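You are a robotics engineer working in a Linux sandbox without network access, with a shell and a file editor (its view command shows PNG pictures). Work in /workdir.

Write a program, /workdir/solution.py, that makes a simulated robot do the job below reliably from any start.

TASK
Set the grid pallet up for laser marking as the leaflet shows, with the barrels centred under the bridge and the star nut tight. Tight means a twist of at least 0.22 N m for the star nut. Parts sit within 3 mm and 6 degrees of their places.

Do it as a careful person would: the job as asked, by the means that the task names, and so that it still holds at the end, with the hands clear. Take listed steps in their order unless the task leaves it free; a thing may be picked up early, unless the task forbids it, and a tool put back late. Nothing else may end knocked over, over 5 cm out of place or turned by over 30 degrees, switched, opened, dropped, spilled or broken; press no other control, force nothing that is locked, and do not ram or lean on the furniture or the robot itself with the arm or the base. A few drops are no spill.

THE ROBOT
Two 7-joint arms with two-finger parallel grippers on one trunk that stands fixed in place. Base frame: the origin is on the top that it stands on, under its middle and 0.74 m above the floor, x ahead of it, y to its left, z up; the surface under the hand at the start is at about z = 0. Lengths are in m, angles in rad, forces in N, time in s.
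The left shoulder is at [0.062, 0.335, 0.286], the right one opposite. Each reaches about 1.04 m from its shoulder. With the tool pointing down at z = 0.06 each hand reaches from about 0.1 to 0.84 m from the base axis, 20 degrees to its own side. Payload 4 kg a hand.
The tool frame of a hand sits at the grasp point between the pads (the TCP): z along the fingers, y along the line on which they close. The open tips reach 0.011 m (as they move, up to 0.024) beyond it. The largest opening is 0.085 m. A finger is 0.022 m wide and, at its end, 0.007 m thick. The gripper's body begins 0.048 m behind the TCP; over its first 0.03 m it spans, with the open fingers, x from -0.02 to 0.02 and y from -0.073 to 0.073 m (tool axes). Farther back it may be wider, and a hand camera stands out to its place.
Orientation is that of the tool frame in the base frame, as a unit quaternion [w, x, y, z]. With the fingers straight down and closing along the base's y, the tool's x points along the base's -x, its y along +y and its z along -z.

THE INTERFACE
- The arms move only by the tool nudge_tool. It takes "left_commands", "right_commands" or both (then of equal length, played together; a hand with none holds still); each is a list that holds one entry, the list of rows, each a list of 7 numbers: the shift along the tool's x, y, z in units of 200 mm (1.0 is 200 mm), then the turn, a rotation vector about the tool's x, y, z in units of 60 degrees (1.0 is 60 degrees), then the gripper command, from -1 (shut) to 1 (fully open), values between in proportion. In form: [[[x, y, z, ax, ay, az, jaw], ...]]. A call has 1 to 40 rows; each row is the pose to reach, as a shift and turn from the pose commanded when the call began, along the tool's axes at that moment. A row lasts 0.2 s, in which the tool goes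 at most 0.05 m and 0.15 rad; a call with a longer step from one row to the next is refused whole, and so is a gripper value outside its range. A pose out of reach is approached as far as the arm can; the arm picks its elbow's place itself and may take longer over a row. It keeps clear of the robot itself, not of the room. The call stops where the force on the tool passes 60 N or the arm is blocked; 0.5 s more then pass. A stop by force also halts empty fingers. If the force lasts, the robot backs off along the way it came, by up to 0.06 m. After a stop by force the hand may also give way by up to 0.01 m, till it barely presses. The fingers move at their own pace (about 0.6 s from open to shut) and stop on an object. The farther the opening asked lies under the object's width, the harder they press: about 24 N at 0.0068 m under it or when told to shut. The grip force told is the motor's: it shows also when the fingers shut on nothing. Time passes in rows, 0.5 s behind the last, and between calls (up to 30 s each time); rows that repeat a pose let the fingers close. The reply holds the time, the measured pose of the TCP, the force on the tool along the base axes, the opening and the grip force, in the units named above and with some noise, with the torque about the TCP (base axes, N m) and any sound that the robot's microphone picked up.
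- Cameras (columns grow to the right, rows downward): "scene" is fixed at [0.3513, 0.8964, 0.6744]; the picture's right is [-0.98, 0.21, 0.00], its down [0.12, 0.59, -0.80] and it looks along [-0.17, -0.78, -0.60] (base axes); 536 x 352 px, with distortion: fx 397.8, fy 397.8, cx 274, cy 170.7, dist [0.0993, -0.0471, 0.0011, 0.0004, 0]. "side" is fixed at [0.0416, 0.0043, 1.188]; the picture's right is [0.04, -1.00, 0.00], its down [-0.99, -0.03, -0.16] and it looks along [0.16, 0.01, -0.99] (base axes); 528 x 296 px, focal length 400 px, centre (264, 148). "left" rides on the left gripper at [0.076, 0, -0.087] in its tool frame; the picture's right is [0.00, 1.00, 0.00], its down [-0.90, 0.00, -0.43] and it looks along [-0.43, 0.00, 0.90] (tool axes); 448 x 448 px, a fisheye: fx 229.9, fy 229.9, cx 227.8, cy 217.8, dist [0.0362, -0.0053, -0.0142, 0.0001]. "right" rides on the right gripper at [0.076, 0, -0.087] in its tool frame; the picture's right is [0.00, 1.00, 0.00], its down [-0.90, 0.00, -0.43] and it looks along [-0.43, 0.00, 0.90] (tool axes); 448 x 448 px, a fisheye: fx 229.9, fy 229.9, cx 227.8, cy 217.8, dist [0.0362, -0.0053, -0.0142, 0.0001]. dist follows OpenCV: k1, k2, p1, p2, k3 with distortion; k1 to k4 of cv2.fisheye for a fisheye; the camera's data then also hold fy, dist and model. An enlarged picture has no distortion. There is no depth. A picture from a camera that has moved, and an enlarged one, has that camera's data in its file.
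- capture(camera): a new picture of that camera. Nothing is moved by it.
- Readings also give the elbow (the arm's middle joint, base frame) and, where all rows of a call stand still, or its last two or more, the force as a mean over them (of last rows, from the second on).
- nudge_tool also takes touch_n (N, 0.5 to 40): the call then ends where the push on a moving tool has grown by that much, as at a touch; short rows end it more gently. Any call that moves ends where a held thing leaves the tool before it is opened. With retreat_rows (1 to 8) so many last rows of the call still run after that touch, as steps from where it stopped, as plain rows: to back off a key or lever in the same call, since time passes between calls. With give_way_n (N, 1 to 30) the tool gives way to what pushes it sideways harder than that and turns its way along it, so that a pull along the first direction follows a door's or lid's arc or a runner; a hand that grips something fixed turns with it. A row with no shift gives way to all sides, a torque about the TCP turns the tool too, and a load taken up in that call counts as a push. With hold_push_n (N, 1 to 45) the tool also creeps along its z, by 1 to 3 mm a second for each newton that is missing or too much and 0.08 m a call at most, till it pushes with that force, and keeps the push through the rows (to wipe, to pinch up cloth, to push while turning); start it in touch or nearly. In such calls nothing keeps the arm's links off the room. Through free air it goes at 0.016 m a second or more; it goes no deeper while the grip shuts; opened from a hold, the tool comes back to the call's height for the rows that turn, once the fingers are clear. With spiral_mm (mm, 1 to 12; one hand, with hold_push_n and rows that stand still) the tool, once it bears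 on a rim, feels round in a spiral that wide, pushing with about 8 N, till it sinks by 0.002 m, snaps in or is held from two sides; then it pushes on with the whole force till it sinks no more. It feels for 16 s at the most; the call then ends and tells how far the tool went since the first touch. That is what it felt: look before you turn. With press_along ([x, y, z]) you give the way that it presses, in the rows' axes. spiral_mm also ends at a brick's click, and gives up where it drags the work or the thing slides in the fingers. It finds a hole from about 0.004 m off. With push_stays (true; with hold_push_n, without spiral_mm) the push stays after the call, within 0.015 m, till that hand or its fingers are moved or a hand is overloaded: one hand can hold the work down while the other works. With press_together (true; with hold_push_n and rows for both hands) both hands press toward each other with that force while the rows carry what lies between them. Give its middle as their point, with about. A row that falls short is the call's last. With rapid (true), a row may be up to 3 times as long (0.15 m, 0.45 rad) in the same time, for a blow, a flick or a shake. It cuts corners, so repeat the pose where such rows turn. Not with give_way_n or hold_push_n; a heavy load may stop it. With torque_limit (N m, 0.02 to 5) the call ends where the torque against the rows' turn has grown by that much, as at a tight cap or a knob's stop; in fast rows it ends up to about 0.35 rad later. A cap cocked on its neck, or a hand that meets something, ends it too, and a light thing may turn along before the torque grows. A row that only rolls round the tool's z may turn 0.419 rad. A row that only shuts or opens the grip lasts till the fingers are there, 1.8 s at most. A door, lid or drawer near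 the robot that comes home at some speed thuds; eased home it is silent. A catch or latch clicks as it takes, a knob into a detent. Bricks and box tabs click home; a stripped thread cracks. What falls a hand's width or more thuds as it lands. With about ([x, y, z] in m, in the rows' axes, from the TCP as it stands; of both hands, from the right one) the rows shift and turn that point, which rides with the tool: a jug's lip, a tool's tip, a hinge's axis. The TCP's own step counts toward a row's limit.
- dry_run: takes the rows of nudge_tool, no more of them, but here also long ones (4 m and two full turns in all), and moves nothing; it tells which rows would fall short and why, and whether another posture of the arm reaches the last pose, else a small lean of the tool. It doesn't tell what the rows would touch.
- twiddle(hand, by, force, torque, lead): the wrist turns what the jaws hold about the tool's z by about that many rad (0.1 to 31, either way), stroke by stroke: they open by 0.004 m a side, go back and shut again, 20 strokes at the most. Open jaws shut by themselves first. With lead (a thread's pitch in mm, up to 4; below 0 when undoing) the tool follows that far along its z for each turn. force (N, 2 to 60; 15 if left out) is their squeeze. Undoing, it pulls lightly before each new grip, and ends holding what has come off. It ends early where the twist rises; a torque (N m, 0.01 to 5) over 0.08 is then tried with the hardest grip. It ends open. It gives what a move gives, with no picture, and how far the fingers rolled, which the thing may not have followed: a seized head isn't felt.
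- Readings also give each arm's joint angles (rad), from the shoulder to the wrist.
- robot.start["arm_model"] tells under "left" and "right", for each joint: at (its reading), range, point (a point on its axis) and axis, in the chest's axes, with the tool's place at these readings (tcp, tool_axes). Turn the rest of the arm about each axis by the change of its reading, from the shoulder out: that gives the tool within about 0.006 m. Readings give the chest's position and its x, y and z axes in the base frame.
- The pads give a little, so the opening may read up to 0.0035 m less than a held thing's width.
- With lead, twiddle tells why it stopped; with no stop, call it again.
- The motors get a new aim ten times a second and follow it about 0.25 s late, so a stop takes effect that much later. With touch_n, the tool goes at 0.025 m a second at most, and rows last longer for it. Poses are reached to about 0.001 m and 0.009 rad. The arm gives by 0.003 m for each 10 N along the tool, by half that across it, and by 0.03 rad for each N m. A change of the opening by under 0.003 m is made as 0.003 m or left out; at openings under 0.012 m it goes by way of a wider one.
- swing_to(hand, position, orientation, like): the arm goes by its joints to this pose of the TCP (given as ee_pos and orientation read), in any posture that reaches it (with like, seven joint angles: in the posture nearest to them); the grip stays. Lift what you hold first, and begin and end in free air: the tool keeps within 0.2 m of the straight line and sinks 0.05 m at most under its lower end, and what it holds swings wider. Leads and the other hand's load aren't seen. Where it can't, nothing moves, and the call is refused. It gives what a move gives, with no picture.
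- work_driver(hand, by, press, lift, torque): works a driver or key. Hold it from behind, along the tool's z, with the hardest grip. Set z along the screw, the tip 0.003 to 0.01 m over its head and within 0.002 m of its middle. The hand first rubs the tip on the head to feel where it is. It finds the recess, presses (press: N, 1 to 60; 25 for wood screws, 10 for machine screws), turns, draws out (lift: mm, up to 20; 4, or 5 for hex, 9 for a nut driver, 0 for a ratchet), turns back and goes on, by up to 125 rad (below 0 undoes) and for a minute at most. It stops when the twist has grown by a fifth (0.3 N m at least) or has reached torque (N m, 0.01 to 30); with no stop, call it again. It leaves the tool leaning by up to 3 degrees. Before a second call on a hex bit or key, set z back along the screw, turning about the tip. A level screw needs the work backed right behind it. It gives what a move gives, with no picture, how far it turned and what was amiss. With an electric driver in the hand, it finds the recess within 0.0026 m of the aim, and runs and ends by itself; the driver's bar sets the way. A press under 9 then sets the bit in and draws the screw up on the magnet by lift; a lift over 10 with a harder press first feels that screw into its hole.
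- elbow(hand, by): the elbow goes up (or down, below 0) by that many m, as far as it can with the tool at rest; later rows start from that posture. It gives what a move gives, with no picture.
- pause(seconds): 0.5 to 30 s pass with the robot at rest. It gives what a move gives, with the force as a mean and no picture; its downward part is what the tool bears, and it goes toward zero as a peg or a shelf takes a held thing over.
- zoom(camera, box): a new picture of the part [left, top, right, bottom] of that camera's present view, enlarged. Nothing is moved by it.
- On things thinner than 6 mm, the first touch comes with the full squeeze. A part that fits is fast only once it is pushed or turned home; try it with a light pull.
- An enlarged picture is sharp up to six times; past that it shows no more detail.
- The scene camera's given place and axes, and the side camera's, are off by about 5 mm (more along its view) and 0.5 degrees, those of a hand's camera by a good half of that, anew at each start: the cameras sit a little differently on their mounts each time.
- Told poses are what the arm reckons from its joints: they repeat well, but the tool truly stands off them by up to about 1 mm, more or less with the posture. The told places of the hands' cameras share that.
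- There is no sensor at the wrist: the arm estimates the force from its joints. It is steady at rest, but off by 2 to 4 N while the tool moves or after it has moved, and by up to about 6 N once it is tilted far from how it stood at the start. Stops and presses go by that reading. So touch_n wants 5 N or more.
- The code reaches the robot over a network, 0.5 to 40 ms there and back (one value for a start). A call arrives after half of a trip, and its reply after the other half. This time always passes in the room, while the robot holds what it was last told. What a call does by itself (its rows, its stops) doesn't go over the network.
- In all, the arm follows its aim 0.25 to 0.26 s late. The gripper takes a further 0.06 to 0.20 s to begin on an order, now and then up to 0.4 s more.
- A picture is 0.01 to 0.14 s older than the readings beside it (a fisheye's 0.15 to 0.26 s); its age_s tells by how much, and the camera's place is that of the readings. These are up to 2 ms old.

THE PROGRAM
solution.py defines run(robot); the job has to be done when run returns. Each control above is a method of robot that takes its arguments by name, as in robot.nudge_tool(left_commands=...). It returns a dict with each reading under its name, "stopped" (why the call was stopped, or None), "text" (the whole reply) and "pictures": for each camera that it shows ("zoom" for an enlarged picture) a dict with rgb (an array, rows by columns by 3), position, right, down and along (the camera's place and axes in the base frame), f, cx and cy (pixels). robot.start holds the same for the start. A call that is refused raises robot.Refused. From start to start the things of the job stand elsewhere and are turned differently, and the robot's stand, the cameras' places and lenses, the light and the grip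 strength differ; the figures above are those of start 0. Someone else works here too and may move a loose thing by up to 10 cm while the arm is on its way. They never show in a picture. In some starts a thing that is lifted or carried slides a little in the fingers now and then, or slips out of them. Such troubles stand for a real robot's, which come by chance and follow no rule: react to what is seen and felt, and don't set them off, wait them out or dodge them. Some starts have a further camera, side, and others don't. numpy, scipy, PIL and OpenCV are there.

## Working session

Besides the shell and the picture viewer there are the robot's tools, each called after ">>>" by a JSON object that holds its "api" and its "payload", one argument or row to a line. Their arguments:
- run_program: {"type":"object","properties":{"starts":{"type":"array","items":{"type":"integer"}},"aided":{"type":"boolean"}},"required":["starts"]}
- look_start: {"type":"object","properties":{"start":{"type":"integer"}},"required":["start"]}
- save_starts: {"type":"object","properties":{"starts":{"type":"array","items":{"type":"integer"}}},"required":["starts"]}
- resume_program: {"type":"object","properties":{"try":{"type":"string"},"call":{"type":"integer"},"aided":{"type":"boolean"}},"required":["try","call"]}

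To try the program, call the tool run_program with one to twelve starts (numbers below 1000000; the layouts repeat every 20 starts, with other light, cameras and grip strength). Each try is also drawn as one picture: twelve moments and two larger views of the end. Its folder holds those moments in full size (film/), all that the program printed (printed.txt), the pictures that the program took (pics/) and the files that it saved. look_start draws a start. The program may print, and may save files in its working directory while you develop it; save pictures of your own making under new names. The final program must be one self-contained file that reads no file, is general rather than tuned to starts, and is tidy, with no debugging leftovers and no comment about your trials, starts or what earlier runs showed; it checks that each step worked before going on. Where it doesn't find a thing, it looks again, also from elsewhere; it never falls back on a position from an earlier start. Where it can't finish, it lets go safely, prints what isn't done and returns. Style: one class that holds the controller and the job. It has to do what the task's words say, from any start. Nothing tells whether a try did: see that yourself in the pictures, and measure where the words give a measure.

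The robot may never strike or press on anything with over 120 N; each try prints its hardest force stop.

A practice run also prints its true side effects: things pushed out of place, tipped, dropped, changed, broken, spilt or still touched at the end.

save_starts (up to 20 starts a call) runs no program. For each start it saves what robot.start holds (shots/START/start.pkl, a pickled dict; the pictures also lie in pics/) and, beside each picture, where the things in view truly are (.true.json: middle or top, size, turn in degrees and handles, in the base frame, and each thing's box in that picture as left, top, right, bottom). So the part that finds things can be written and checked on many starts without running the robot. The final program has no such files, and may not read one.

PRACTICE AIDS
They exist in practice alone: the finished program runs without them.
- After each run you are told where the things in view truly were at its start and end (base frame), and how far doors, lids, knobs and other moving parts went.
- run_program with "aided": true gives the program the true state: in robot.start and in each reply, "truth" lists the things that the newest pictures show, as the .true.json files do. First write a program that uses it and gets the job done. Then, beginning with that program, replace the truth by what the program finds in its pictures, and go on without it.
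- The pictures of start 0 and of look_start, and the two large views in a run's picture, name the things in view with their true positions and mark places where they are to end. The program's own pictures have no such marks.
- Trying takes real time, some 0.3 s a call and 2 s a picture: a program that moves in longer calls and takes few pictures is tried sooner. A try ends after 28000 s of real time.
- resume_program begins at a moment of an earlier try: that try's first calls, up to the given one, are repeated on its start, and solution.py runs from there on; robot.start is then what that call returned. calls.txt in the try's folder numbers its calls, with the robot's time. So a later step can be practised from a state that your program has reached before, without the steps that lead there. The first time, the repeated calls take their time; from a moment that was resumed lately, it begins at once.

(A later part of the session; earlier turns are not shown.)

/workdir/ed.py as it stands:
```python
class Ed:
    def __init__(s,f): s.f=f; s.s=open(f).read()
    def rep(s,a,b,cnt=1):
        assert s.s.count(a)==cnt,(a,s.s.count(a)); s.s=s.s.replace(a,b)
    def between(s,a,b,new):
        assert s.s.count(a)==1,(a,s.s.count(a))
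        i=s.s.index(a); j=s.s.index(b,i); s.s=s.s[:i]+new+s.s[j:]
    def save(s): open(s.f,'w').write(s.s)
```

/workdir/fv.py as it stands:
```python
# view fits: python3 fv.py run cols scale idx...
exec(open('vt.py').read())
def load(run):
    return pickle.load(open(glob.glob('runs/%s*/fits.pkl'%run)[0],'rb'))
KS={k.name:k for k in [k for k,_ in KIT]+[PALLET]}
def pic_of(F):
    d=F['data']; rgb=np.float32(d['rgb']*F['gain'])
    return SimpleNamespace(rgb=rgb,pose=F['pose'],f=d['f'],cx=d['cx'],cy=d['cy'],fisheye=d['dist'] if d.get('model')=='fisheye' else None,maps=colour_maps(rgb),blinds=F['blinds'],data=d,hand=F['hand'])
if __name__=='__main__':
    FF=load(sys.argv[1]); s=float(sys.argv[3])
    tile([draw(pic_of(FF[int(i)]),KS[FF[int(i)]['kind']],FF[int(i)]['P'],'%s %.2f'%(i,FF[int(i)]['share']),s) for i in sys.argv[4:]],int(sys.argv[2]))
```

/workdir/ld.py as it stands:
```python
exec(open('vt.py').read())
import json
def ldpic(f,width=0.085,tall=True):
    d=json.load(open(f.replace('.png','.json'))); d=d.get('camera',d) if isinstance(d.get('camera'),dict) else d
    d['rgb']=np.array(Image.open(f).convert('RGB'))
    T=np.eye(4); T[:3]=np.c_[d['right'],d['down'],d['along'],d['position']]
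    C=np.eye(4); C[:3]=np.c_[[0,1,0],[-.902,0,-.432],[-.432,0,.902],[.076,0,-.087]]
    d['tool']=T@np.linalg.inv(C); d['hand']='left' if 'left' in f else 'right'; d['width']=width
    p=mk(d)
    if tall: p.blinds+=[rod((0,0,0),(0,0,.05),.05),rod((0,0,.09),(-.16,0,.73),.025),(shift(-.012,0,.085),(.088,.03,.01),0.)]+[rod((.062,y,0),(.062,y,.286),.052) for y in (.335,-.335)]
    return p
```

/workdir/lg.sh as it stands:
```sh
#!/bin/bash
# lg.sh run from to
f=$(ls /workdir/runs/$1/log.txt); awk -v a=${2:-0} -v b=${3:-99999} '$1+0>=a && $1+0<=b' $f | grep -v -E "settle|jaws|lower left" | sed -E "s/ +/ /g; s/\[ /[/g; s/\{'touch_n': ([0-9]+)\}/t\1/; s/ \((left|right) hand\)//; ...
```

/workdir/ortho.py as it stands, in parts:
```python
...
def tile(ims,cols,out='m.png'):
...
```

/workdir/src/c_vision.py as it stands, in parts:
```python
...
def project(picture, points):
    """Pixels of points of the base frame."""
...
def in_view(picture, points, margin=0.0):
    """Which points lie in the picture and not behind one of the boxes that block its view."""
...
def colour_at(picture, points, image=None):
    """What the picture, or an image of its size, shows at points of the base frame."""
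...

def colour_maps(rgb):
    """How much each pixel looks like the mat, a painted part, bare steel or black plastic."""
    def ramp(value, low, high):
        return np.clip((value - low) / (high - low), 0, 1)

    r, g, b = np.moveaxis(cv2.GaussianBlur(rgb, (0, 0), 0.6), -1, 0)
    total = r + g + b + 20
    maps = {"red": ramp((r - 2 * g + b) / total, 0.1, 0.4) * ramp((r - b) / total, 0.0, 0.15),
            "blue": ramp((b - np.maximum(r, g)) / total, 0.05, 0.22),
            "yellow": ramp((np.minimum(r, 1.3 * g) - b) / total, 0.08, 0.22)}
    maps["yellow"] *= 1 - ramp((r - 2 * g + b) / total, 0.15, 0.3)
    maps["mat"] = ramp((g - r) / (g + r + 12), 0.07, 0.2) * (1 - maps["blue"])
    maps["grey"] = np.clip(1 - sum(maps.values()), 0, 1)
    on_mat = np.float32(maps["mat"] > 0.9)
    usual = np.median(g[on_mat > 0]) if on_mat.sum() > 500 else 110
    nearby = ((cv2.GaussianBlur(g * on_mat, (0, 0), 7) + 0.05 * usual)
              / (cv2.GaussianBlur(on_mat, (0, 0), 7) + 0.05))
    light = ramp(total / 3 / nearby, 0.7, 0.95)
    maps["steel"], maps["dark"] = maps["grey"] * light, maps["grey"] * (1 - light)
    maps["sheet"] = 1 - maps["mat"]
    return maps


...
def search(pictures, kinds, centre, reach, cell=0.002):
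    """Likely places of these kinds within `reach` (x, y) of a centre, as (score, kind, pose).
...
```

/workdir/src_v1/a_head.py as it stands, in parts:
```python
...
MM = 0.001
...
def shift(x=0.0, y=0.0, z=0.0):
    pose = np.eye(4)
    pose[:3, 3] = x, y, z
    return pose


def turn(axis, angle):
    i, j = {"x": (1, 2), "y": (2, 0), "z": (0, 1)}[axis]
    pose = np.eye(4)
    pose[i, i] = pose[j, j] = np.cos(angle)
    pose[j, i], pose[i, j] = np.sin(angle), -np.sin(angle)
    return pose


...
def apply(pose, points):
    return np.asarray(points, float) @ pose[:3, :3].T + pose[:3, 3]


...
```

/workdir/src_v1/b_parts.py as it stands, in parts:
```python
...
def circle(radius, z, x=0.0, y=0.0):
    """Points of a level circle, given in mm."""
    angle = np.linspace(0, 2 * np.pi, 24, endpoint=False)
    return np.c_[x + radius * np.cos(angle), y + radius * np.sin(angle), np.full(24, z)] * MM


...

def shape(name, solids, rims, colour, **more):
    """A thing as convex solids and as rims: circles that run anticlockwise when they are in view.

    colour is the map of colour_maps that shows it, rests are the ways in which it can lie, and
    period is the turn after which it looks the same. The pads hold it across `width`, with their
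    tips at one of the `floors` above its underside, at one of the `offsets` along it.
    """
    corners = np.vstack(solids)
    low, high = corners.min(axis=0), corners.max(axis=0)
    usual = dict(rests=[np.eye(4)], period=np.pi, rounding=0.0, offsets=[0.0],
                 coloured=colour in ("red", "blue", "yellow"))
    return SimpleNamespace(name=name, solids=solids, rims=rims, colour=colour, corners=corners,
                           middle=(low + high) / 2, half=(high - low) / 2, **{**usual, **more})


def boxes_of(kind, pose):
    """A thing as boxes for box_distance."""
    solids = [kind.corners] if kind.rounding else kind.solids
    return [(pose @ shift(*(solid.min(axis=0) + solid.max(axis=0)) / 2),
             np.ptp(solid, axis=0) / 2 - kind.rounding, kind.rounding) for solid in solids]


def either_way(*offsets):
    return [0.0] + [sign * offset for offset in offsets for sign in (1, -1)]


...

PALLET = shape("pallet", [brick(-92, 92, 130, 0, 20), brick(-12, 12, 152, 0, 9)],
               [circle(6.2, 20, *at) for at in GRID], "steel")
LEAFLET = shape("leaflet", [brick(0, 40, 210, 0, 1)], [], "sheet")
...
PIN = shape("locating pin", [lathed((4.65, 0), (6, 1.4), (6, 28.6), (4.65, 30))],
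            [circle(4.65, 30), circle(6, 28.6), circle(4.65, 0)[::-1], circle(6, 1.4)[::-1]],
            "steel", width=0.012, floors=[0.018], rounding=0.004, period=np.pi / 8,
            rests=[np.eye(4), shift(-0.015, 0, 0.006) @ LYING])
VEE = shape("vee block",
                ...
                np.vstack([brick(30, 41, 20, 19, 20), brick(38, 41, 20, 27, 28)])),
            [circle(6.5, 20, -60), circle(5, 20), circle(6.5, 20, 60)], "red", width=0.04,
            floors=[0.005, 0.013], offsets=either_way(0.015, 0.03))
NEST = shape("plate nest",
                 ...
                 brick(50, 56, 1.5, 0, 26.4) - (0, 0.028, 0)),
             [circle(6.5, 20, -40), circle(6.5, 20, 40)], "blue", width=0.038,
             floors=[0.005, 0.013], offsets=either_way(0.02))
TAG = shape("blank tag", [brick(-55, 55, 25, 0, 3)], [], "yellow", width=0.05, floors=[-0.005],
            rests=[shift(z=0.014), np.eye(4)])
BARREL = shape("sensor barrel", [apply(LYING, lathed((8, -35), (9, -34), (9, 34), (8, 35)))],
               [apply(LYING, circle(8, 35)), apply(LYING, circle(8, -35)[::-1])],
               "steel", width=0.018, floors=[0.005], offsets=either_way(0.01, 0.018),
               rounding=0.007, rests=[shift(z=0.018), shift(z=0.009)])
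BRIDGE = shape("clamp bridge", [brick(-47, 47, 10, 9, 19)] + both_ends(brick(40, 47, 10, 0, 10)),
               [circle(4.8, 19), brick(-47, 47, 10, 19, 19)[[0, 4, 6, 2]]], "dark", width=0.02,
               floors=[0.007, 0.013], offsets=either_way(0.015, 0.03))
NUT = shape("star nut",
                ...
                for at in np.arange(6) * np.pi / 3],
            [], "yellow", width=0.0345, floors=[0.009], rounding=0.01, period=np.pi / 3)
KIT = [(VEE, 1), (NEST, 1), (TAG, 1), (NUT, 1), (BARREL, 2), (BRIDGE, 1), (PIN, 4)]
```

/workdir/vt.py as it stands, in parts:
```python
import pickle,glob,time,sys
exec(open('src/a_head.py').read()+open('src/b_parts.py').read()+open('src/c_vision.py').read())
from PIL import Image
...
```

```bash
cd /workdir && python3 - <<'EOF'
exec(open('/workdir/ld.py').read())
run='016_start6'
fs=sorted(glob.glob('runs/%s/pics/0[0-3]*_left.png'%run)+glob.glob('runs/%s/pics/0[0-3]*_right.png'%run))[2:10]
P=[ldpic(f) for f in fs]
for sel in (P[:4],P,P[:3]):
  for c,r in (((0.091,0.254),(0.05,0.05)),((0.33,0.05),(0.33,0.58))):
    print([(round(float(s),2),np.int32(apply(p,k.middle)*1e3)) for s,k,p in search(sel,[PIN],c,r) if np.hypot(*(p[:2,3]-(.091,.254)))<.03])
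pt=np.array([[.091,.254,.029]])
for p in P:
    d=np.linalg.norm(pt[0]-p.pose[:3,3]); print(in_view(p,pt*[1,1,.7],.004),'%.2f'%(((p.pose[2,3]/d)**3/d)**2),colour_at(p,pt,p.maps['steel']),project(p,pt))
EOF
```

```text
[(0.59, array([ 93, 250,  15], dtype=int32)), (0.4, array([ 99, 276,  15], dtype=int32))]
[(0.58, array([ 94, 250,  15], dtype=int32)), (0.3, array([ 94, 276,  15], dtype=int32))]
[(0.43, array([ 93, 252,  15], dtype=int32)), (0.39, array([ 99, 276,  15], dtype=int32))]
[(0.44, array([ 94, 252,  15], dtype=int32)), (0.29, array([ 76, 276,  15], dtype=int32)), (0.29, array([ 94, 276,  15], dtype=int32))]
[(0.59, array([ 93, 250,  15], dtype=int32)), (0.4, array([ 99, 276,  15], dtype=int32))]
[(0.58, array([ 94, 250,  15], dtype=int32)), (0.3, array([ 94, 276,  15], dtype=int32))]
[ True] 0.42 [0.] [[260.5  311.99]]
[ True] 0.34 [0.88] [[247.98 317.37]]
[ True] 1.58 [0.81] [[229.68 275.07]]
[False] 0.33 [0.12] [[254.56 316.72]]
[False] 0.02 [0.74] [[ 30.85 289.53]]
[ True] 0.19 [0.52] [[ 21.96 206.28]]
[ True] 2.02 [0.92] [[96.74 30.2 ]]
[False] 0.00 [0.] [[150.3  385.44]]
```

>>> {"api": "run_program", "payload": {
  "starts": [16,0,8,2,14,4],
  "aided": true
}}

```text
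start 16: the program ran to its end; ended at 720 s after 390 calls; force stops 0; side effects: none; picture: runs/017_start16/film.png
truly, at the start (base frame, m): locating pin middle [0.271, 0.218, 0.015], turned -58.0 degrees; locating pin middle [0.192, 0.342, 0.015], turned 131.0 degrees; locating pin middle [0.243, 0.054, 0.015], turned -96.0 degrees; locating pin middle [0.155, 0.119, 0.015], turned 41.0 degrees; sensor barrel middle [0.29, -0.297, 0.018], turned -90.0 degrees; sensor barrel middle [0.29, -0.349, 0.018], turned -90.0 degrees; plate nest middle [0.406, 0.352, 0.013], turned -141.0 degrees; vee block middle [0.574, 0.342, 0.014], turned -70.0 degrees; blank tag middle [0.285, -0.204, 0.016], turned -89.0 degrees; clamp bridge middle [0.418, -0.29, 0.01], turned -148.0 degrees; star nut middle [0.409, -0.104, 0.013], turned -12.0 degrees; leaflet middle [0.614, 0.02, 0.133], turned -90.0 degrees
truly, at the end (base frame, m): locating pin middle [0.26, 0.085, 0.006], turned 88.0 degrees; locating pin middle [0.252, 0.106, 0.006], turned 89.0 degrees; locating pin middle [0.357, -0.001, 0.026], turned -7.0 degrees; locating pin middle [0.381, 0.076, 0.035], turned 142.0 degrees; sensor barrel middle [0.366, -0.013, 0.038], turned -117.0 degrees; sensor barrel middle [0.395, -0.131, 0.009], turned 91.0 degrees; plate nest middle [0.355, 0.124, 0.043], turned -103.0 degrees; vee block middle [0.297, 0.096, 0.034], turned -103.0 degrees; blank tag middle [0.324, -0.019, 0.022], turned -96.0 degrees; clamp bridge middle [0.434, -0.213, 0.01], turned -132.0 degrees; star nut middle [0.412, -0.099, 0.013], turned -15.0 degrees; leaflet middle [0.614, 0.02, 0.133], turned -90.0 degrees

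start 0: the program ran to its end; ended at 658 s after 367 calls; force stops 0; side effects: none; picture: runs/017_start0/film.png
truly, at the start (base frame, m): locating pin middle [0.221, 0.047, 0.015], turned -160.0 degrees; locating pin middle [0.436, 0.275, 0.015], turned 73.0 degrees; locating pin middle [0.163, 0.281, 0.015], turned 158.0 degrees; locating pin middle [0.208, 0.235, 0.015], turned 168.0 degrees; sensor barrel middle [0.29, -0.347, 0.018], turned -90.0 degrees; sensor barrel middle [0.29, -0.399, 0.018], turned -90.0 degrees; plate nest middle [0.236, 0.137, 0.013], turned -140.0 degrees; vee block middle [0.378, 0.402, 0.014], turned -146.0 degrees; blank tag middle [0.293, -0.259, 0.016], turned -87.0 degrees; clamp bridge middle [0.457, -0.39, 0.01], turned -16.0 degrees; star nut middle [0.146, -0.192, 0.013], turned 39.0 degrees; leaflet middle [0.608, -0.025, 0.133], turned -92.0 degrees
truly, at the end (base frame, m): locating pin middle [0.39, 0.02, 0.023], turned -50.0 degrees; locating pin middle [0.39, -0.101, 0.023], turned -35.0 degrees; locating pin middle [0.31, -0.02, 0.023], turned -79.0 degrees; sensor barrel middle [0.375, -0.091, 0.029], turned 112.0 degrees; sensor barrel middle [0.404, -0.057, 0.029], turned -107.0 degrees; plate nest middle [0.307, 0.043, 0.051], turned -89.0 degrees; vee block middle [0.411, 0.348, 0.014], turned -167.0 degrees; blank tag middle [0.313, -0.072, 0.031], turned -91.0 degrees; clamp bridge middle [0.425, -0.141, 0.02], turned 47.0 degrees; star nut middle [0.301, -0.049, 0.049], turned 134.0 degrees; leaflet middle [0.608, -0.025, 0.133], turned -92.0 degrees

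start 8: the program ran to its end; ended at 584 s after 352 calls; force stops 0; side effects: none; picture: runs/017_start8/film.png
truly, at the start (base frame, m): locating pin middle [0.404, 0.279, 0.015], turned 91.0 degrees; locating pin middle [0.2, 0.188, 0.015], turned -125.0 degrees; locating pin middle [0.377, 0.33, 0.015], turned 127.0 degrees; locating pin middle [0.233, 0.055, 0.015], turned 163.0 degrees; sensor barrel middle [0.29, -0.247, 0.018], turned -90.0 degrees; sensor barrel middle [0.29, -0.299, 0.018], turned -90.0 degrees; plate nest middle [0.457, 0.421, 0.013], turned 122.0 degrees; vee block middle [0.596, 0.422, 0.014], turned 70.0 degrees; blank tag middle [0.29, -0.153, 0.016], turned -90.0 degrees; clamp bridge middle [0.232, -0.03, 0.01], turned 130.0 degrees; star nut middle [0.107, -0.218, 0.013], turned 82.0 degrees; leaflet middle [0.597, 0.022, 0.133], turned -92.0 degrees
truly, at the end (base frame, m): locating pin middle [0.39, 0.12, 0.023], turned 24.0 degrees; locating pin middle [0.31, 0.16, 0.023], turned -125.0 degrees; locating pin middle [0.39, 0.0, 0.023], turned 127.0 degrees; sensor barrel middle [0.385, 0.09, 0.053], turned 90.0 degrees; sensor barrel middle [0.346, 0.032, 0.042], turned 90.0 degrees; plate nest middle [0.31, 0.12, 0.033], turned 90.0 degrees; vee block middle [0.39, 0.06, 0.034], turned -90.0 degrees; blank tag middle [0.315, 0.069, 0.048], turned -104.0 degrees; clamp bridge middle [0.242, -0.03, 0.01], turned 77.0 degrees; star nut middle [0.346, -0.117, 0.013], turned -46.0 degrees; leaflet middle [0.597, 0.022, 0.133], turned -92.0 degrees

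start 2: the program ran to its end; ended at 292 s after 191 calls; force stops 0; side effects: none; picture: runs/017_start2/film.png
truly, at the start (base frame, m): locating pin middle [0.259, 0.314, 0.015], turned 152.0 degrees; locating pin middle [0.158, 0.28, 0.015], turned -84.0 degrees; locating pin middle [0.1, 0.041, 0.015], turned 85.0 degrees; locating pin middle [0.423, 0.021, 0.015], turned -77.0 degrees; sensor barrel middle [0.24, -0.397, 0.018], turned -90.0 degrees; sensor barrel middle [0.24, -0.449, 0.018], turned -90.0 degrees; plate nest middle [0.354, 0.176, 0.013], turned -64.0 degrees; vee block middle [0.485, 0.318, 0.014], turned -168.0 degrees; blank tag middle [0.235, -0.313, 0.016], turned -91.0 degrees; clamp bridge middle [0.354, -0.513, 0.01], turned -48.0 degrees; star nut middle [0.257, -0.567, 0.013], turned 76.0 degrees; leaflet middle [0.562, -0.078, 0.133], turned -92.0 degrees
truly, at the end (base frame, m): locating pin middle [0.34, -0.03, 0.023], turned 151.0 degrees; locating pin middle [0.34, -0.15, 0.023], turned -61.0 degrees; locating pin middle [0.303, -0.006, 0.026], turned 58.0 degrees; locating pin middle [0.26, -0.07, 0.023], turned 148.0 degrees; sensor barrel middle [0.24, -0.397, 0.018], turned -90.0 degrees; sensor barrel middle [0.24, -0.449, 0.018], turned -90.0 degrees; plate nest middle [0.354, 0.176, 0.013], turned -64.0 degrees; vee block middle [0.485, 0.318, 0.014], turned -168.0 degrees; blank tag middle [0.235, -0.313, 0.016], turned -91.0 degrees; clamp bridge middle [0.354, -0.513, 0.01], turned -48.0 degrees; star nut middle [0.257, -0.567, 0.013], turned 76.0 degrees; leaflet middle [0.562, -0.078, 0.133], turned -92.0 degrees
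Traceback (most recent call last):
  File "solution.py", line 1184, in run
    if i<m: j.put(kind,place,rims); continue
            ~~~~~^^^^^^^^^^^^^^^^^
  File "solution.py", line 1157, in f
    t=_tm.process_time(); r=f0(s,*a,**k); after(s,a,k,r,_tm.process_time()-t); return r
                            ~~^^^^^^^^^^
  File "solution.py", line 1091, in put
    raise RuntimeError(f"the {kind.name} could not be put in its place")
RuntimeError: the locating pin could not be put in its place

start 14: the program ran to its end; ended at 540 s after 359 calls; force stops 0; side effects: none; picture: runs/017_start14/film.png
truly, at the start (base frame, m): locating pin middle [0.305, 0.121, 0.015], turned 77.0 degrees; locating pin middle [0.183, -0.17, 0.015], turned -94.0 degrees; locating pin middle [0.261, -0.097, 0.015], turned 159.0 degrees; locating pin middle [0.221, 0.113, 0.015], turned 149.0 degrees; sensor barrel middle [0.29, -0.447, 0.018], turned -90.0 degrees; sensor barrel middle [0.29, -0.499, 0.018], turned -90.0 degrees; plate nest middle [0.076, 0.145, 0.013], turned 59.0 degrees; vee block middle [0.457, 0.127, 0.014], turned 102.0 degrees; blank tag middle [0.291, -0.36, 0.016], turned -86.0 degrees; clamp bridge middle [0.16, -0.406, 0.01], turned 113.0 degrees; star nut middle [0.364, -0.293, 0.013], turned -108.0 degrees; leaflet middle [0.575, -0.263, 0.133], turned -88.0 degrees
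truly, at the end (base frame, m): locating pin middle [0.39, -0.2, 0.023], turned 100.0 degrees; locating pin middle [0.39, -0.08, 0.023], turned -99.0 degrees; sensor barrel middle [0.389, -0.11, 0.053], turned -90.0 degrees; sensor barrel middle [0.39, -0.17, 0.053], turned -90.0 degrees; plate nest middle [0.31, -0.08, 0.033], turned 90.0 degrees; vee block middle [0.39, -0.14, 0.034], turned 90.0 degrees; blank tag middle [0.31, -0.08, 0.044], turned -90.0 degrees; clamp bridge middle [0.452, -0.261, 0.016], turned -121.0 degrees; star nut middle [0.401, -0.252, 0.013], turned 180.0 degrees; leaflet middle [0.577, -0.263, 0.133], turned -88.0 degrees

start 4: the program ran to its end; ended at 645 s after 372 calls; force stops 0; side effects: none; picture: runs/017_start4/film.png
truly, at the start (base frame, m): locating pin middle [0.273, 0.055, 0.015], turned -17.0 degrees; locating pin middle [0.422, 0.149, 0.015], turned 48.0 degrees; locating pin middle [0.421, 0.111, 0.015], turned -90.0 degrees; locating pin middle [0.202, 0.06, 0.015], turned 31.0 degrees; sensor barrel middle [0.29, -0.447, 0.018], turned -90.0 degrees; sensor barrel middle [0.29, -0.499, 0.018], turned -90.0 degrees; plate nest middle [0.371, 0.287, 0.013], turned -167.0 degrees; vee block middle [0.068, 0.188, 0.014], turned 15.0 degrees; blank tag middle [0.286, -0.359, 0.016], turned -89.0 degrees; clamp bridge middle [0.488, -0.356, 0.01], turned 19.0 degrees; star nut middle [0.077, -0.133, 0.013], turned -111.0 degrees; leaflet middle [0.563, -0.011, 0.133], turned -89.0 degrees
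truly, at the end (base frame, m): locating pin middle [0.31, -0.04, 0.023], turned 9.0 degrees; locating pin middle [0.31, -0.12, 0.023], turned -87.0 degrees; locating pin middle [0.39, -0.08, 0.023], turned -180.0 degrees; locating pin middle [0.39, -0.2, 0.023], turned 144.0 degrees; sensor barrel middle [0.401, -0.16, 0.055], turned 177.0 degrees; sensor barrel middle [0.424, -0.281, 0.009], turned -147.0 degrees; plate nest middle [0.335, -0.027, 0.033], turned 110.0 degrees; vee block middle [0.276, 0.064, 0.014], turned 44.0 degrees; blank tag middle [0.309, -0.156, 0.033], turned -102.0 degrees; clamp bridge middle [0.386, -0.265, 0.021], turned 1.0 degrees; star nut middle [0.384, -0.178, 0.035], turned 120.0 degrees; leaflet middle [0.563, -0.011, 0.133], turned -89.0 degrees
```

```bash
cd /workdir && grep -h -E "DROP| M " runs/017_start*/log.txt | sed -E 's/ +/ /g; s/from \[[^]]*\]//' | cut -c1-110; ./lg.sh 017_start2 180 240 190 | head -24
```

```text
 101.2 M 4
 303.1 DROP vee block 0.06  to [ 42.1 348.3 14. ] moved 67 -167.0 0
 362.9 DROP plate nest 0.0  to [-61. 25.2 51. ] moved 6 -92.0 0
 409.7 DROP blank tag 0.06  to [-54.9 -70.7 31. ] moved 83 -90.0 10
 466.9 DROP sensor barrel 0.0  to [ 18. -69.8 29. ] moved 23 82.0 90
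 512.9 DROP sensor barrel 0.0  to [ 26. -63.8 29. ] moved 56 -120.0 90
 578.1 DROP clamp bridge 0.03  to [ 54. -141.8 20. ] moved 107 47.0 13
 643.9 DROP star nut 0.06  to [-67.9 -48.7 49. ] moved 84 134.0 170
 98.0 M 9
 485.1 DROP clamp bridge 0.03  to [ 81.9 -161.7 16. ] moved 144 -122.0 126
 526.7 DROP star nut 0.1  to [ 30.9 -152.7 13. ] moved 39 180.0 180
 101.8 M 0
 158.1 DROP locating pin 0.0  to [10.7 26. 35. ] moved 10 142.0 0
 223.6 DROP locating pin 0.03  to [-16.3 -65. 35. ] moved 48 -41.0 0
 285.9 DROP locating pin 0.1  to [-74.3 72. 26. ] moved 24 10.0 90
 353.0 DROP locating pin 0.0  to [-61.3 70. 35. ] moved 10 -128.0 0
 401.6 DROP vee block 0.1  to [-62.9 79.5 34. ] moved 99 -84.0 0
 447.8 DROP plate nest 0.03  to [-14.9 74.5 43. ] moved 70 -103.0 21
 493.1 DROP blank tag 0.06  to [-44.9 -68.5 22. ] moved 82 -96.0 0
 552.7 DROP sensor barrel 0.1  to [ 24.7 -181. 9. ] moved 65 90.0 90
 607.6 DROP sensor barrel 0.03  to [ -3.9 -62.5 38. ] moved 53 -117.0 73
 664.0 DROP clamp bridge 0.2  to [ 63.7 -263. 10. ] moved 87 -132.0 0
 706.9 DROP star nut 0.1  to [ 41.7 -149. 13. ] moved 31 -15.0 0
 99.8 M 7
 100.3 M 4
 295.0 DROP vee block 0.2  to [-93.8 164.6 14. ] moved 83 44.0 0
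 351.9 DROP plate nest 0.03  to [-35.4 72.7 33. ] moved 59 110.0 0
 420.3 DROP blank tag 0.06  to [-56.4 -50.3 34. ] moved 65 -93.0 13
 474.4 DROP sensor barrel 0.1  to [ 42.2 -187.4 9. ] moved 63 33.0 90
 522.4 DROP sensor barrel 0.03  to [ 30.2 -60.4 55. ] moved 56 177.0 180
 567.9 DROP clamp bridge 0.1  to [ 16.2 -164.4 21. ] moved 77 1.0 164
 631.6 DROP star nut 0.0  to [ 13.6 -78.3 35. ] moved 39 120.0 58
 101.7 M 6
 342.8 DROP blank tag 0.03  to [-50.2 -31.1 48. ] moved 52 -92.0 4
 392.1 DROP sensor barrel 0.0  to [-24.2 -67.1 42. ] moved 64 91.0 65
 454.1 DROP sensor barrel 0.0  to [ 15.9 -10.1 53. ] moved 19 90.0 90
 510.7 DROP clamp bridge 0.1  to [-128.2 -129.1 10. ] moved 116 77.0 180
 560.9 DROP star nut 0.1  to [ -24.2 -216.1 13. ] moved 135 -46.0 180
 184.5 fit#17 ng pin share 0.51 step [0.3 -0. 1.1 -0.3 -18.8 -0.1] [339.3 -151.6 54.4] yaw -68.0 tilt 0.9| true [339. -150. 54.] yaw -61.0 tilt 1
 185.8 fit#18 pallet share 0.90 step [-0.1 0.1 1.4 0.3 0.3 -0.2] 
 192.3 nudge t6 -> row 12: TOUCH [341.9 -148. 51.1] F [-0.4, -0.8, 0.6] w 12.0 
 199.7 fit#19 ng pin share 0.60 step [-0.1 -0.2 0. -0.1 0.1 -0. ] [340.7 -151. 24.4] yaw -67.7 tilt 0.0| true [340. -150. 23.] yaw -61.0 tilt 0
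 199.7 PUT locating pin cpu 2
 199.7 plan locating pin cost 2.0 right lean 0.12 open 32 grip [0. -2.2 43.1] q7 -2.2 0.1
 206.4 TRAVEL right True [0.8 0.3 -0. 2. -3.9 -0.1] elbow off 0.22
 207.4 fit#20 ng pin share 0.61 step [0.4 0.2 0.1 -0.2 -0.2 -0. ] [424.5 19.6 15.1] yaw -90.0 tilt 0.0| true [423. 21. 15.] yaw -77.0 tilt 0
 207.4 plan locating pin cost 1.4 right lean -0.00 open 32 grip [0. 0. 42.] q7 -2.4 0.1
 211.7 nudge t8 -> [424.3 19.3 42. ] F [0.7, 0.1, 0.8] w 31.7 
 216.0 fit#21 ng pin share 0.47 step [-0.6 1.6 0. 0.6 0.7 -0.3] [425.2 18. 15. ] yaw -90.0 tilt 0.1| true [423. 19. 15.] yaw -77.0 tilt 1
 223.2 fit#22 ng pin share 0.53 step [0.8 -1.8 1.4 -0.1 4.9 -0. ] [263.2 -70.5 55.4] yaw 134.5 tilt 0.2| true [263. -70. 54.] yaw 148.0 tilt 1
 224.4 fit#23 pallet share 0.91 step [-0.2 0.3 1.9 0.2 -0.3 -0.8] 
 226.3 nudge t6 -> row 12: TOUCH [260.3 -70.3 49.8] F [-1.8, -0.3, -0.7] w 11.5 
 234.2 fit#24 ng pin share 0.72 step [0.3 -0.3 0. 0.1 0.2 -0. ] [261.3 -70.7 24.9] yaw 134.8 tilt 0.0| true [260. -70. 23.] yaw 148.0 tilt 0
 234.2 PUT locating pin cpu 3
 234.2 plan locating pin cost 1.6 right lean -0.00 open 32 grip [0. 0. 42.] q7 -0.6 -0.1
 239.0 fit#25 ng pin share 0.26 step [0.8 1. -0. 0. -0.1 -0. ] [326.7 93.4 15. ] yaw -90.0 tilt 0.0| true [303. -6. 26.] yaw 58.0 tilt 90
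 239.0 LOST locating pin not held tool [326. 92.3 116.8]
```

```bash
cd /workdir && ./lg.sh 017_start2 95 184 190 | grep -v "t8 ->"; ./lg.sh 017_start2 239 250 250
```

```text
 95.7 fit#6 pallet share 0.79 step [-3.4 2.5 3.8 2.2 -6.2 20.3] 
 99.8 fit#7 pallet share 0.83 step [-1.6 2.1 4.1 -0.5 -5.2 20.9] 
 99.8 parts bl[486 317 14] ne[356 175 13] ta[236 -316 15] nu[258 -570 12] ba[242 -398 18] ba[242 -452 18] br[356 -516 9] pi[100 41 15] pi[260 315 15] pi[160 279 15] pi[424 19 15]
 99.8 M 7
 99.8 plan locating pin cost 1.1 right lean 0.12 open 32 grip [-0.8 2. 43.1] q7 0.8 0.0
 118.9 fit#8 ng pin share 0.62 step [-0. -1.2 -0. -0.2 0.3 0. ] [100. 40.3 15. ] yaw -90.0 tilt 0.0| true [100. 41. 15.] yaw 85.0 tilt 0
 118.9 plan locating pin cost 0.7 right lean 0.12 open 32 grip [-0.8 2. 43.1] q7 0.8 0.0
 127.2 fit#9 ng pin share 0.54 step [0.1 -0.8 0.1 0.6 -0.8 -0. ] [100.3 39.6 15.8] yaw -90.0 tilt 0.0| true [101. 40. 15.] yaw 85.0 tilt 1
 128.4 nudge {} -> row 14: the held thing left the tool [341.9 -29.6 80.5] F [-0.5, -0.3, 0.5] w 0.0 
 131.8 TRAVEL right False [0.4 -0.4 -1.5 -0. 3. -3.5] elbow off 0.11
 131.8 LOST locating pin held tool [341.9 -29.6 80.5]
 134.5 parts bl[486 317 14] ne[356 175 13] ta[236 -316 15] nu[258 -570 12] ba[242 -398 18] ba[242 -452 18] br[356 -516 9] pi[260 315 15] pi[160 279 15] pi[424 19 15] pi[325 92 15]
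 134.5 truth [([259, 314, 15], 152.0, 0), ([158, 280, 15], -84.0, 0), ([303, -6, 26], 58.0, 90), ([423, 21, 15], -77.0, 0)]
 134.5 plan locating pin cost 0.5 right lean -0.00 open 32 grip [0. 0. 42.] q7 0.5 0.0
 139.4 fit#10 ng pin share 0.58 step [0.2 -2. 0. -0.2 0.1 -0. ] [260.3 313.5 15. ] yaw -90.0 tilt 0.0| true [259. 314. 15.] yaw 152.0 tilt 0
 139.4 plan locating pin cost 0.3 right lean -0.00 open 32 grip [0. -0. 42.] q7 0.5 0.0
 146.8 fit#11 ng pin share 0.56 step [-0.4 -0.7 0. 1.2 -0.8 -0.2] [260.5 312.9 15. ] yaw -89.9 tilt 0.2| true [260. 314. 15.] yaw 152.0 tilt 1
 153.5 fit#12 ng pin share 0.65 step [1.3 -0.6 1.4 1.5 -1.6 0. ] [344.1 -29.8 55. ] yaw -89.8 tilt 0.6| true [343. -29. 53.] yaw 152.0 tilt 1
 154.7 fit#13 pallet share 0.88 step [0. 0.3 1.5 0.4 -0.1 0.2] 
 157.2 nudge t6 -> row 12: TOUCH [340.2 -30.1 50.7] F [-0.6, 0.1, 1.2] w 12.0 
 164.6 fit#14 ng pin share 0.61 step [0.2 0.1 0. 0. 0.1 -0. ] [341.5 -30.6 24.6] yaw -90.1 tilt 0.0| true [340. -30. 23.] yaw 151.0 tilt 0
 164.6 PUT locating pin cpu 3
 164.6 plan locating pin cost 0.9 right lean 0.12 open 32 grip [-0.8 2. 43.1] q7 0.9 -0.2
 169.7 fit#15 ng pin share 0.64 step [-1.2 -0.6 0. -0.3 0.2 -0. ] [158.8 278.9 15. ] yaw -90.0 tilt 0.0| true [158. 280. 15.] yaw -84.0 tilt 0
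 169.7 plan locating pin cost 0.7 right lean 0.12 open 32 grip [-0.8 2. 43.1] q7 0.9 -0.2
 176.3 fit#16 ng pin share 0.51 step [-0.6 -1.5 0. -0.4 -1.1 -0. ] [158.9 277.1 14.9] yaw -90.0 tilt 0.1| true [159. 278. 15.] yaw -83.0 tilt 1
 239.0 fit#25 ng pin share 0.26 step [0.8 1. -0. 0. -0.1 -0. ] [326.7 93.4 15. ] yaw -90.0 tilt 0.0| true [303. -6. 26.] yaw 58.0 tilt 90
 239.0 LOST locating pin not held tool [326. 92.3 116.8]
 241.7 parts bl[486 317 14] ne[356 175 13] ta[236 -316 15] nu[258 -570 12] ba[242 -398 18] ba[242 -452 18] br[356 -516 9] pi[321 100 15]
 241.7 truth [([340, -30, 23], 151.0, 0), ([340, -150, 23], -61.0, 0), ([303, -6, 26], 58.0, 90), ([260, -70, 23], 148.0, 0)]
 241.7 plan locating pin cost 1.0 right lean -0.00 open 32 grip [0. 0. 42.] q7 -0.2 -0.1
 245.8 fit#26 ng pin share 0.22 step [-2.8 -7.4 -0. 0. 0. -0. ] [319.1 93. 15. ] yaw -90.0 tilt 0.0| true [303. -6. 26.] yaw 58.0 tilt 90
 245.8 LOST locating pin not held tool [321.9 100.3 117. ]
 248.5 parts bl[486 317 14] ne[356 175 13] ta[236 -316 15] nu[258 -570 12] ba[242 -398 18] ba[242 -452 18] br[356 -516 9] pi[467 130 15]
 248.5 truth [([340, -30, 23], 151.0, 0), ([340, -150, 23], -61.0, 0), ([303, -6, 26], 58.0, 90), ([260, -70, 23], 148.0, 0)]
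 248.5 plan locating pin cost 0.9 right lean -0.00 open 32 grip [0. 0. 42.] q7 -2.3 -0.1
```

```bash
cd /workdir && cat > dd.py <<'EOF'
exec(open('fv.py').read().split("if __name__")[0])
DR=[d for f in sorted(glob.glob('runs/017_*/drops.pkl')) for d in pickle.load(open(f,'rb'))]
EOF
python3 - <<'EOF'
exec(open('/workdir/dd.py').read())
ims=[]
for i,d in enumerate(DR):
    if d['kind'] in('locating pin','sensor barrel'):
        for z in (d['zoom'][:2] if d['kind']=='locating pin' else d['zoom'][:1]):
            im=cv2.resize(np.uint8(np.clip(pic_of(z).rgb,0,255)),(200,200),interpolation=cv2.INTER_AREA); cv2.putText(im,str(i),(3,14),0,0.5,(255,255,0)); ims.append(im)
tile(ims,6); print(len(DR),DR[0]['zoom'][0]['data']['rgb'].shape)
EOF
```

```text
32 (448, 448, 3)
```

View /workdir/m.png

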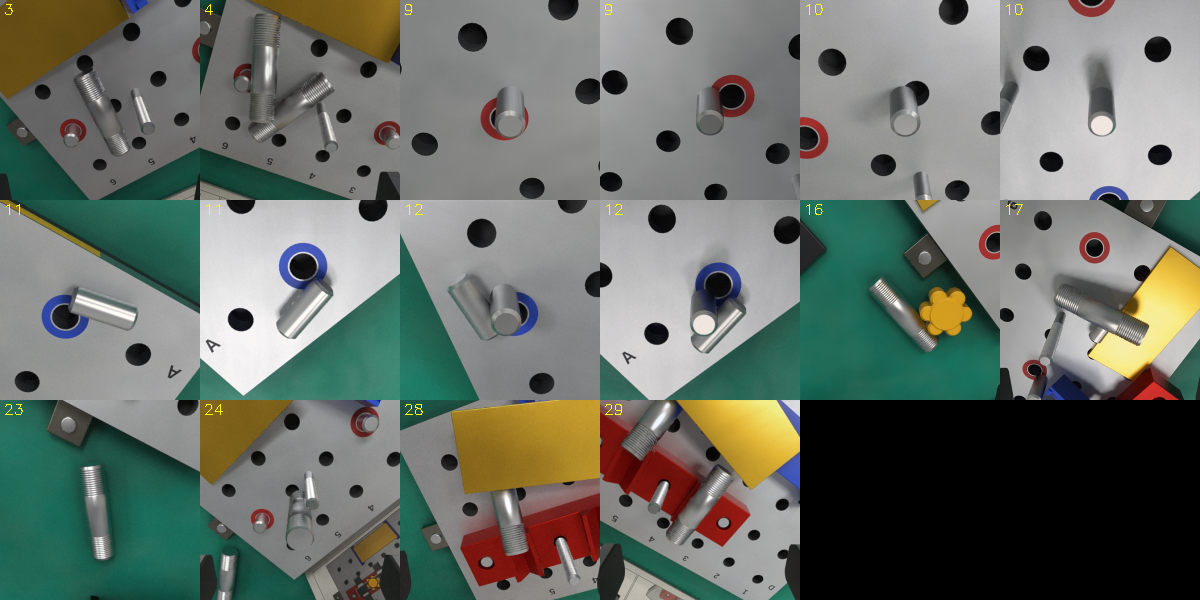

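```bash
cd /workdir && python3 - <<'EOF'
exec(open('/workdir/dd.py').read())
def shiny(p):
    L=np.log(p.rgb.mean(2)+15)
    g=ndimage.gaussian_gradient_magnitude(L,0.9)
    face=ndimage.binary_erosion((p.maps['grey']>0.6)&(L>np.log(55+15)),iterations=2)
    return np.float32(np.clip((g-0.012)/0.03,0,1)*face)
ims=[]
for i in (3,9,10,11):
    d=DR[i]
    for z in d['wide'][:2]:
        p=pic_of(z); q=project(p,np.array(d['true']['centre']))
        for im in (np.uint8(np.clip(p.rgb,0,255)),np.uint8(np.dstack([shiny(p)]*3)*255)):
            ims.append(cv2.resize(cv2.getRectSubPix(im,(110,110),tuple(q)),None,fx=2,fy=2,interpolation=cv2.INTER_CUBIC))
tile(ims,4)
EOF
```

```text
(no output)
```

View /workdir/m.png

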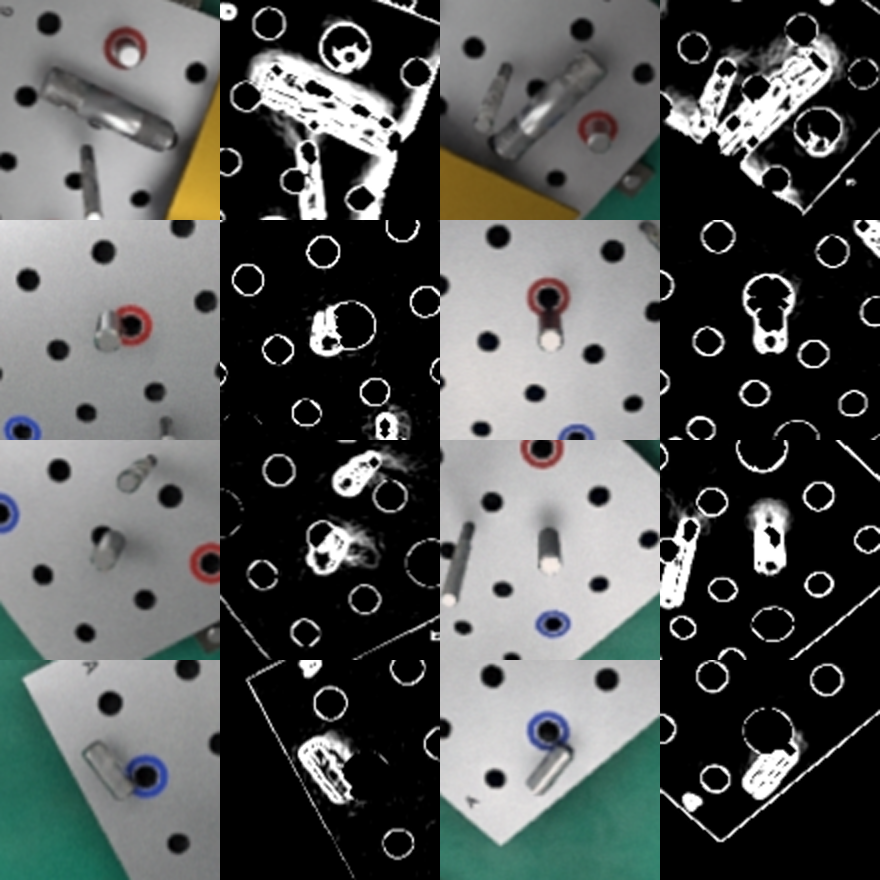

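```bash
cd /workdir && python3 - <<'EOF'
from ed import Ed
e=Ed('src/b_parts.py')
e.between('def shape(name','def boxes_of','''def shape(name, solids, rims, colour, rests=(), **more):
    """A thing as convex solids and as rims: circles that run anticlockwise when they are in view.

    colour is the map of colour_maps that shows it, and period the turn after which it looks the
    same. rests are its other ways to lie, each with the quarter turns that bring it upright.
    jaws are the ways in which the pads hold it, the usual one first.
    """
    corners = np.vstack(solids)
    low, high = corners.min(axis=0), corners.max(axis=0)
    middle = (low + high) / 2
    poses = [pose @ shift(*-middle) for pose in [np.eye(4)] + [pose for pose, _ in rests]]
    usual = dict(period=np.pi, rounding=0.0, axle=None, coloured=colour in ("red", "blue", "yellow"))
    return SimpleNamespace(
        name=name, solids=solids, rims=rims, colour=colour, corners=corners, middle=middle,
        half=(high - low) / 2, turns=[0] + [turns for _, turns in rests],
        rests=[shift(z=-apply(pose, corners)[:, 2].min()) @ pose for pose in poses],
        **{**usual, **more})


def jaw(axes, width, offsets, heights):
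    """The lines on which the pads can close, their opening and the spots for their middle, in mm."""
    spots = [(sign * offset * MM, 0, height * MM) for height in heights for offset in offsets
             for sign in ((1, -1) if offset else (1,))]
    return SimpleNamespace(axes=np.vstack([axes, np.negative(axes)]), width=width * MM, spots=spots)


def spokes(count, first=0.0):
    angle = first + np.arange(count) * np.pi / count
    return np.c_[np.cos(angle), np.sin(angle), np.zeros(count)]


''')
e.between('def either_way','GRID =','')
e.between('LYING = ','PALLET =','''X, Y, Z = np.eye(3)
LYING, ON_SIDE, OVER = turn("y", np.pi / 2), turn("x", np.pi / 2), turn("x", np.pi)
TUMBLED = [(LYING, 1), (ON_SIDE, 2), (OVER, 2)]

''')
e.rep('''            "steel", width=0.012, floors=[0.018], rounding=0.004, period=np.pi / 8,
            rests=[np.eye(4), shift(-0.015, 0, 0.006) @ LYING])''','''            "steel", [(LYING, 1)], rounding=0.004, period=np.pi / 8, axle=Z,
            jaws=[jaw(spokes(8), 12, [0], [24, 19, 15, 11, 6]), jaw(Z, 30, [0], [15])])''')
e.rep('''"red", width=0.04,
            floors=[0.005, 0.013], offsets=either_way(0.015, 0.03))''','''"red", TUMBLED,
            jaws=[jaw(Y, 40, [0, 15, 30, 55], [11]), jaw(Z, 20, [0, 60], [10])])''')
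e.rep('''"blue", width=0.038,
             floors=[0.005, 0.013], offsets=either_way(0.02))''','''"blue", TUMBLED,
             jaws=[jaw(Y, 38, [0, 20, 32], [11]), jaw(Z, 20, [0, 25], [10])])''')
e.rep('''"yellow", width=0.05, floors=[-0.005],
            rests=[shift(z=0.014), np.eye(4)])''','''"yellow",
            jaws=[jaw(Y, 50, [0, 20, 35], [1])])''')
e.rep('''               "steel", width=0.018, floors=[0.005], offsets=either_way(0.01, 0.018),
               rounding=0.007, rests=[shift(z=0.018), shift(z=0.009)])''','''               "steel", [(LYING, 1)], rounding=0.007, axle=X,
               jaws=[jaw(spokes(8)[:, ::-1], 18, [0, 10, 18, 26], [2]), jaw(X, 70, [0], [2])])''')
e.rep('''"dark", width=0.02,
               floors=[0.007, 0.013], offsets=either_way(0.015, 0.03))''','''"dark", TUMBLED,
               jaws=[jaw(Y, 20, [0, 15, 30], [13]), jaw(Z, 10, [0, 24], [14])])''')
e.rep('''            [], "yellow", width=0.0345, floors=[0.009], rounding=0.01, period=np.pi / 3)''','''            [circle(9, 0)[::-1]], "yellow", [(ON_SIDE, 1), (OVER, 2)], rounding=0.01, period=np.pi / 3,
            jaws=[jaw(spokes(3, np.pi / 6), 34.5, [0], [15]), jaw(spokes(3), 38, [0], [15]),
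                  jaw(Z, 25, [0], [12.5])])''')
e.save()

e=Ed('src/c_vision.py')
e.rep('''def colour_maps(rgb):
    """How much each pixel looks like the mat, a painted part, bare steel or black plastic."""''','''def colour_maps(rgb, pixel):
    """How much each pixel, of this size on the bench, looks like the mat or like a kind of thing."""''')
e.rep('''    maps["steel"], maps["dark"] = maps["grey"] * light, maps["grey"] * (1 - light)
''','''    maps["metal"], maps["dark"] = maps["grey"] * light, maps["grey"] * (1 - light)
    scale = max(0.0011 / pixel, 1.0)
    slope = scale * ndimage.gaussian_gradient_magnitude(np.log(total), 0.9 * scale)
    flat = ndimage.distance_transform_edt((slope < 0.02) & (maps["metal"] > 0.5)) * pixel > 0.006
    if flat.any():              # small steel parts stand out from wide faces by their reflections
        maps["grey"] *= np.float32((ndimage.distance_transform_edt(~flat) * pixel > 0.03)
                                   | (ndimage.binary_opening(slope > 0.02, iterations=2)))
    maps["steel"] = maps["grey"] * light
''')
e.save()
EOF
sed -i 's/"steel")$/"metal")/' src/b_parts.py; grep -n '"metal"' src/b_parts.py; grep -n "RACK = " src/b_parts.py
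sed -i 's/maps=colour_maps(rgb)/maps=colour_maps(rgb,F["pose"][2,3]\/d["f"])/' fv.py; sed -i 's/maps=colour_maps(rgb)/maps=colour_maps(rgb,T[2,3]\/p["f"])/' vt.py
cat > vs.py <<'EOF'
exec(open('/workdir/dd.py').read())
def steelmap(p):
    rgb=p.rgb; m=p.maps; pixel=p.pose[2,3]/p.f
    total=cv2.GaussianBlur(rgb,(0,0),0.6).sum(2)+20
    scale=max(0.0011/pixel,1.0)
    slope=scale*ndimage.gaussian_gradient_magnitude(np.log(total),0.9*scale)
    grey=np.clip(1-m['red']-m['blue']-m['yellow']-m['mat'],0,1)
    calm=(slope<0.022)&(m['metal']>0.5)
    lab,n=ndimage.label(calm); area=np.bincount(lab.ravel())*pixel**2
    face=(area[lab]>4e-4)&calm
    face=ndimage.distance_transform_edt(~face)<2.0*scale
    out=m['metal']*~face
    return np.float32(out)
if __name__=='__main__':
    ims=[]
    for i in map(int,sys.argv[1:]):
        d=DR[i]
        for z in d['wide'][:1]+d['zoom'][1:2]:
            p=pic_of(z); q=project(p,np.array(d['true']['centre']))
            for im in (np.uint8(np.clip(p.rgb,0,255)),np.uint8(np.dstack([steelmap(p)]*3)*255)):
                ims.append(cv2.resize(cv2.getRectSubPix(im,(110,110),tuple(q)) if p.fisheye else im,(150,150),interpolation=cv2.INTER_AREA))
    tile(ims,8)
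EOF
python3 vs.py 3 9 10 11 16 24 28 29
```

```text
71:               [circle(6.2, 20, *at) for at in GRID], "metal")
73:RACK = shape("pin rack", [brick(-85, 85, 15, 0, 13)], [], "grey")Traceback (most recent call last):
  File "/workdir/vs.py", line 21, in <module>
    ims.append(cv2.resize(cv2.getRectSubPix(im,(110,110),tuple(q)) if p.fisheye else im,(150,150),interpolation=cv2.INTER_AREA))
                                                                      ^^^^^^^^^
ValueError: The truth value of an array with more than one element is ambiguous. Use a.any() or a.all()
```

View /workdir/m.png

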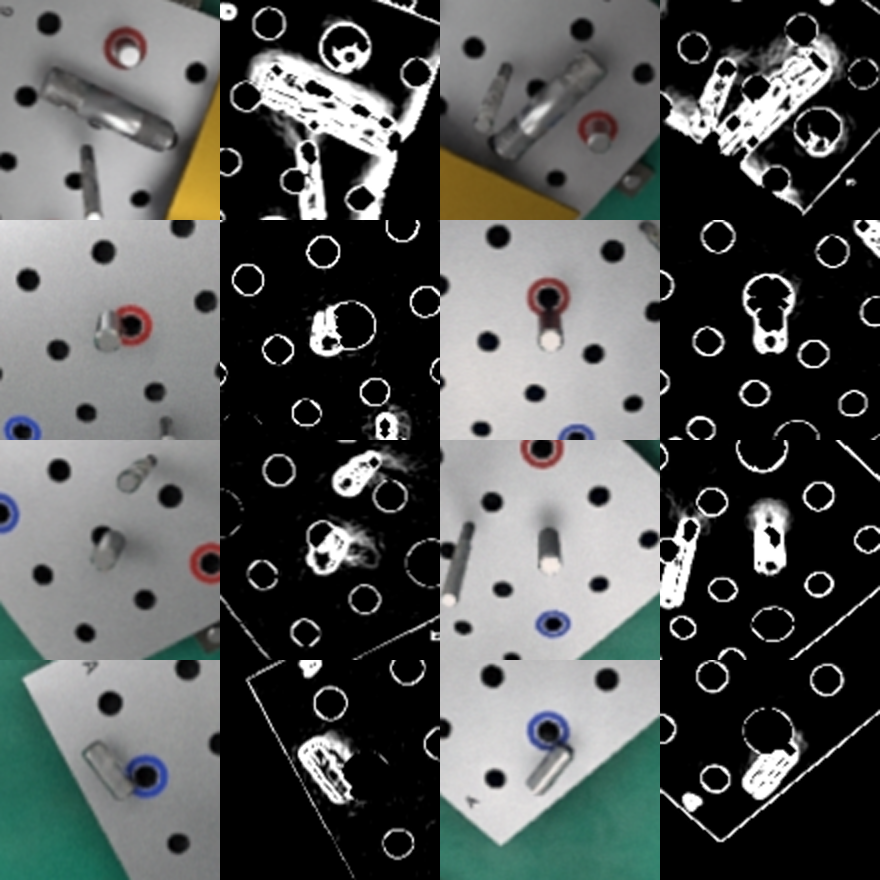

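```bash
cd /workdir && sed -i 's/if p.fisheye else im/if p.fisheye is not None else im/' vs.py && python3 vs.py 3 9 10 11 16 24 28 29
```

```text
(no output)
```

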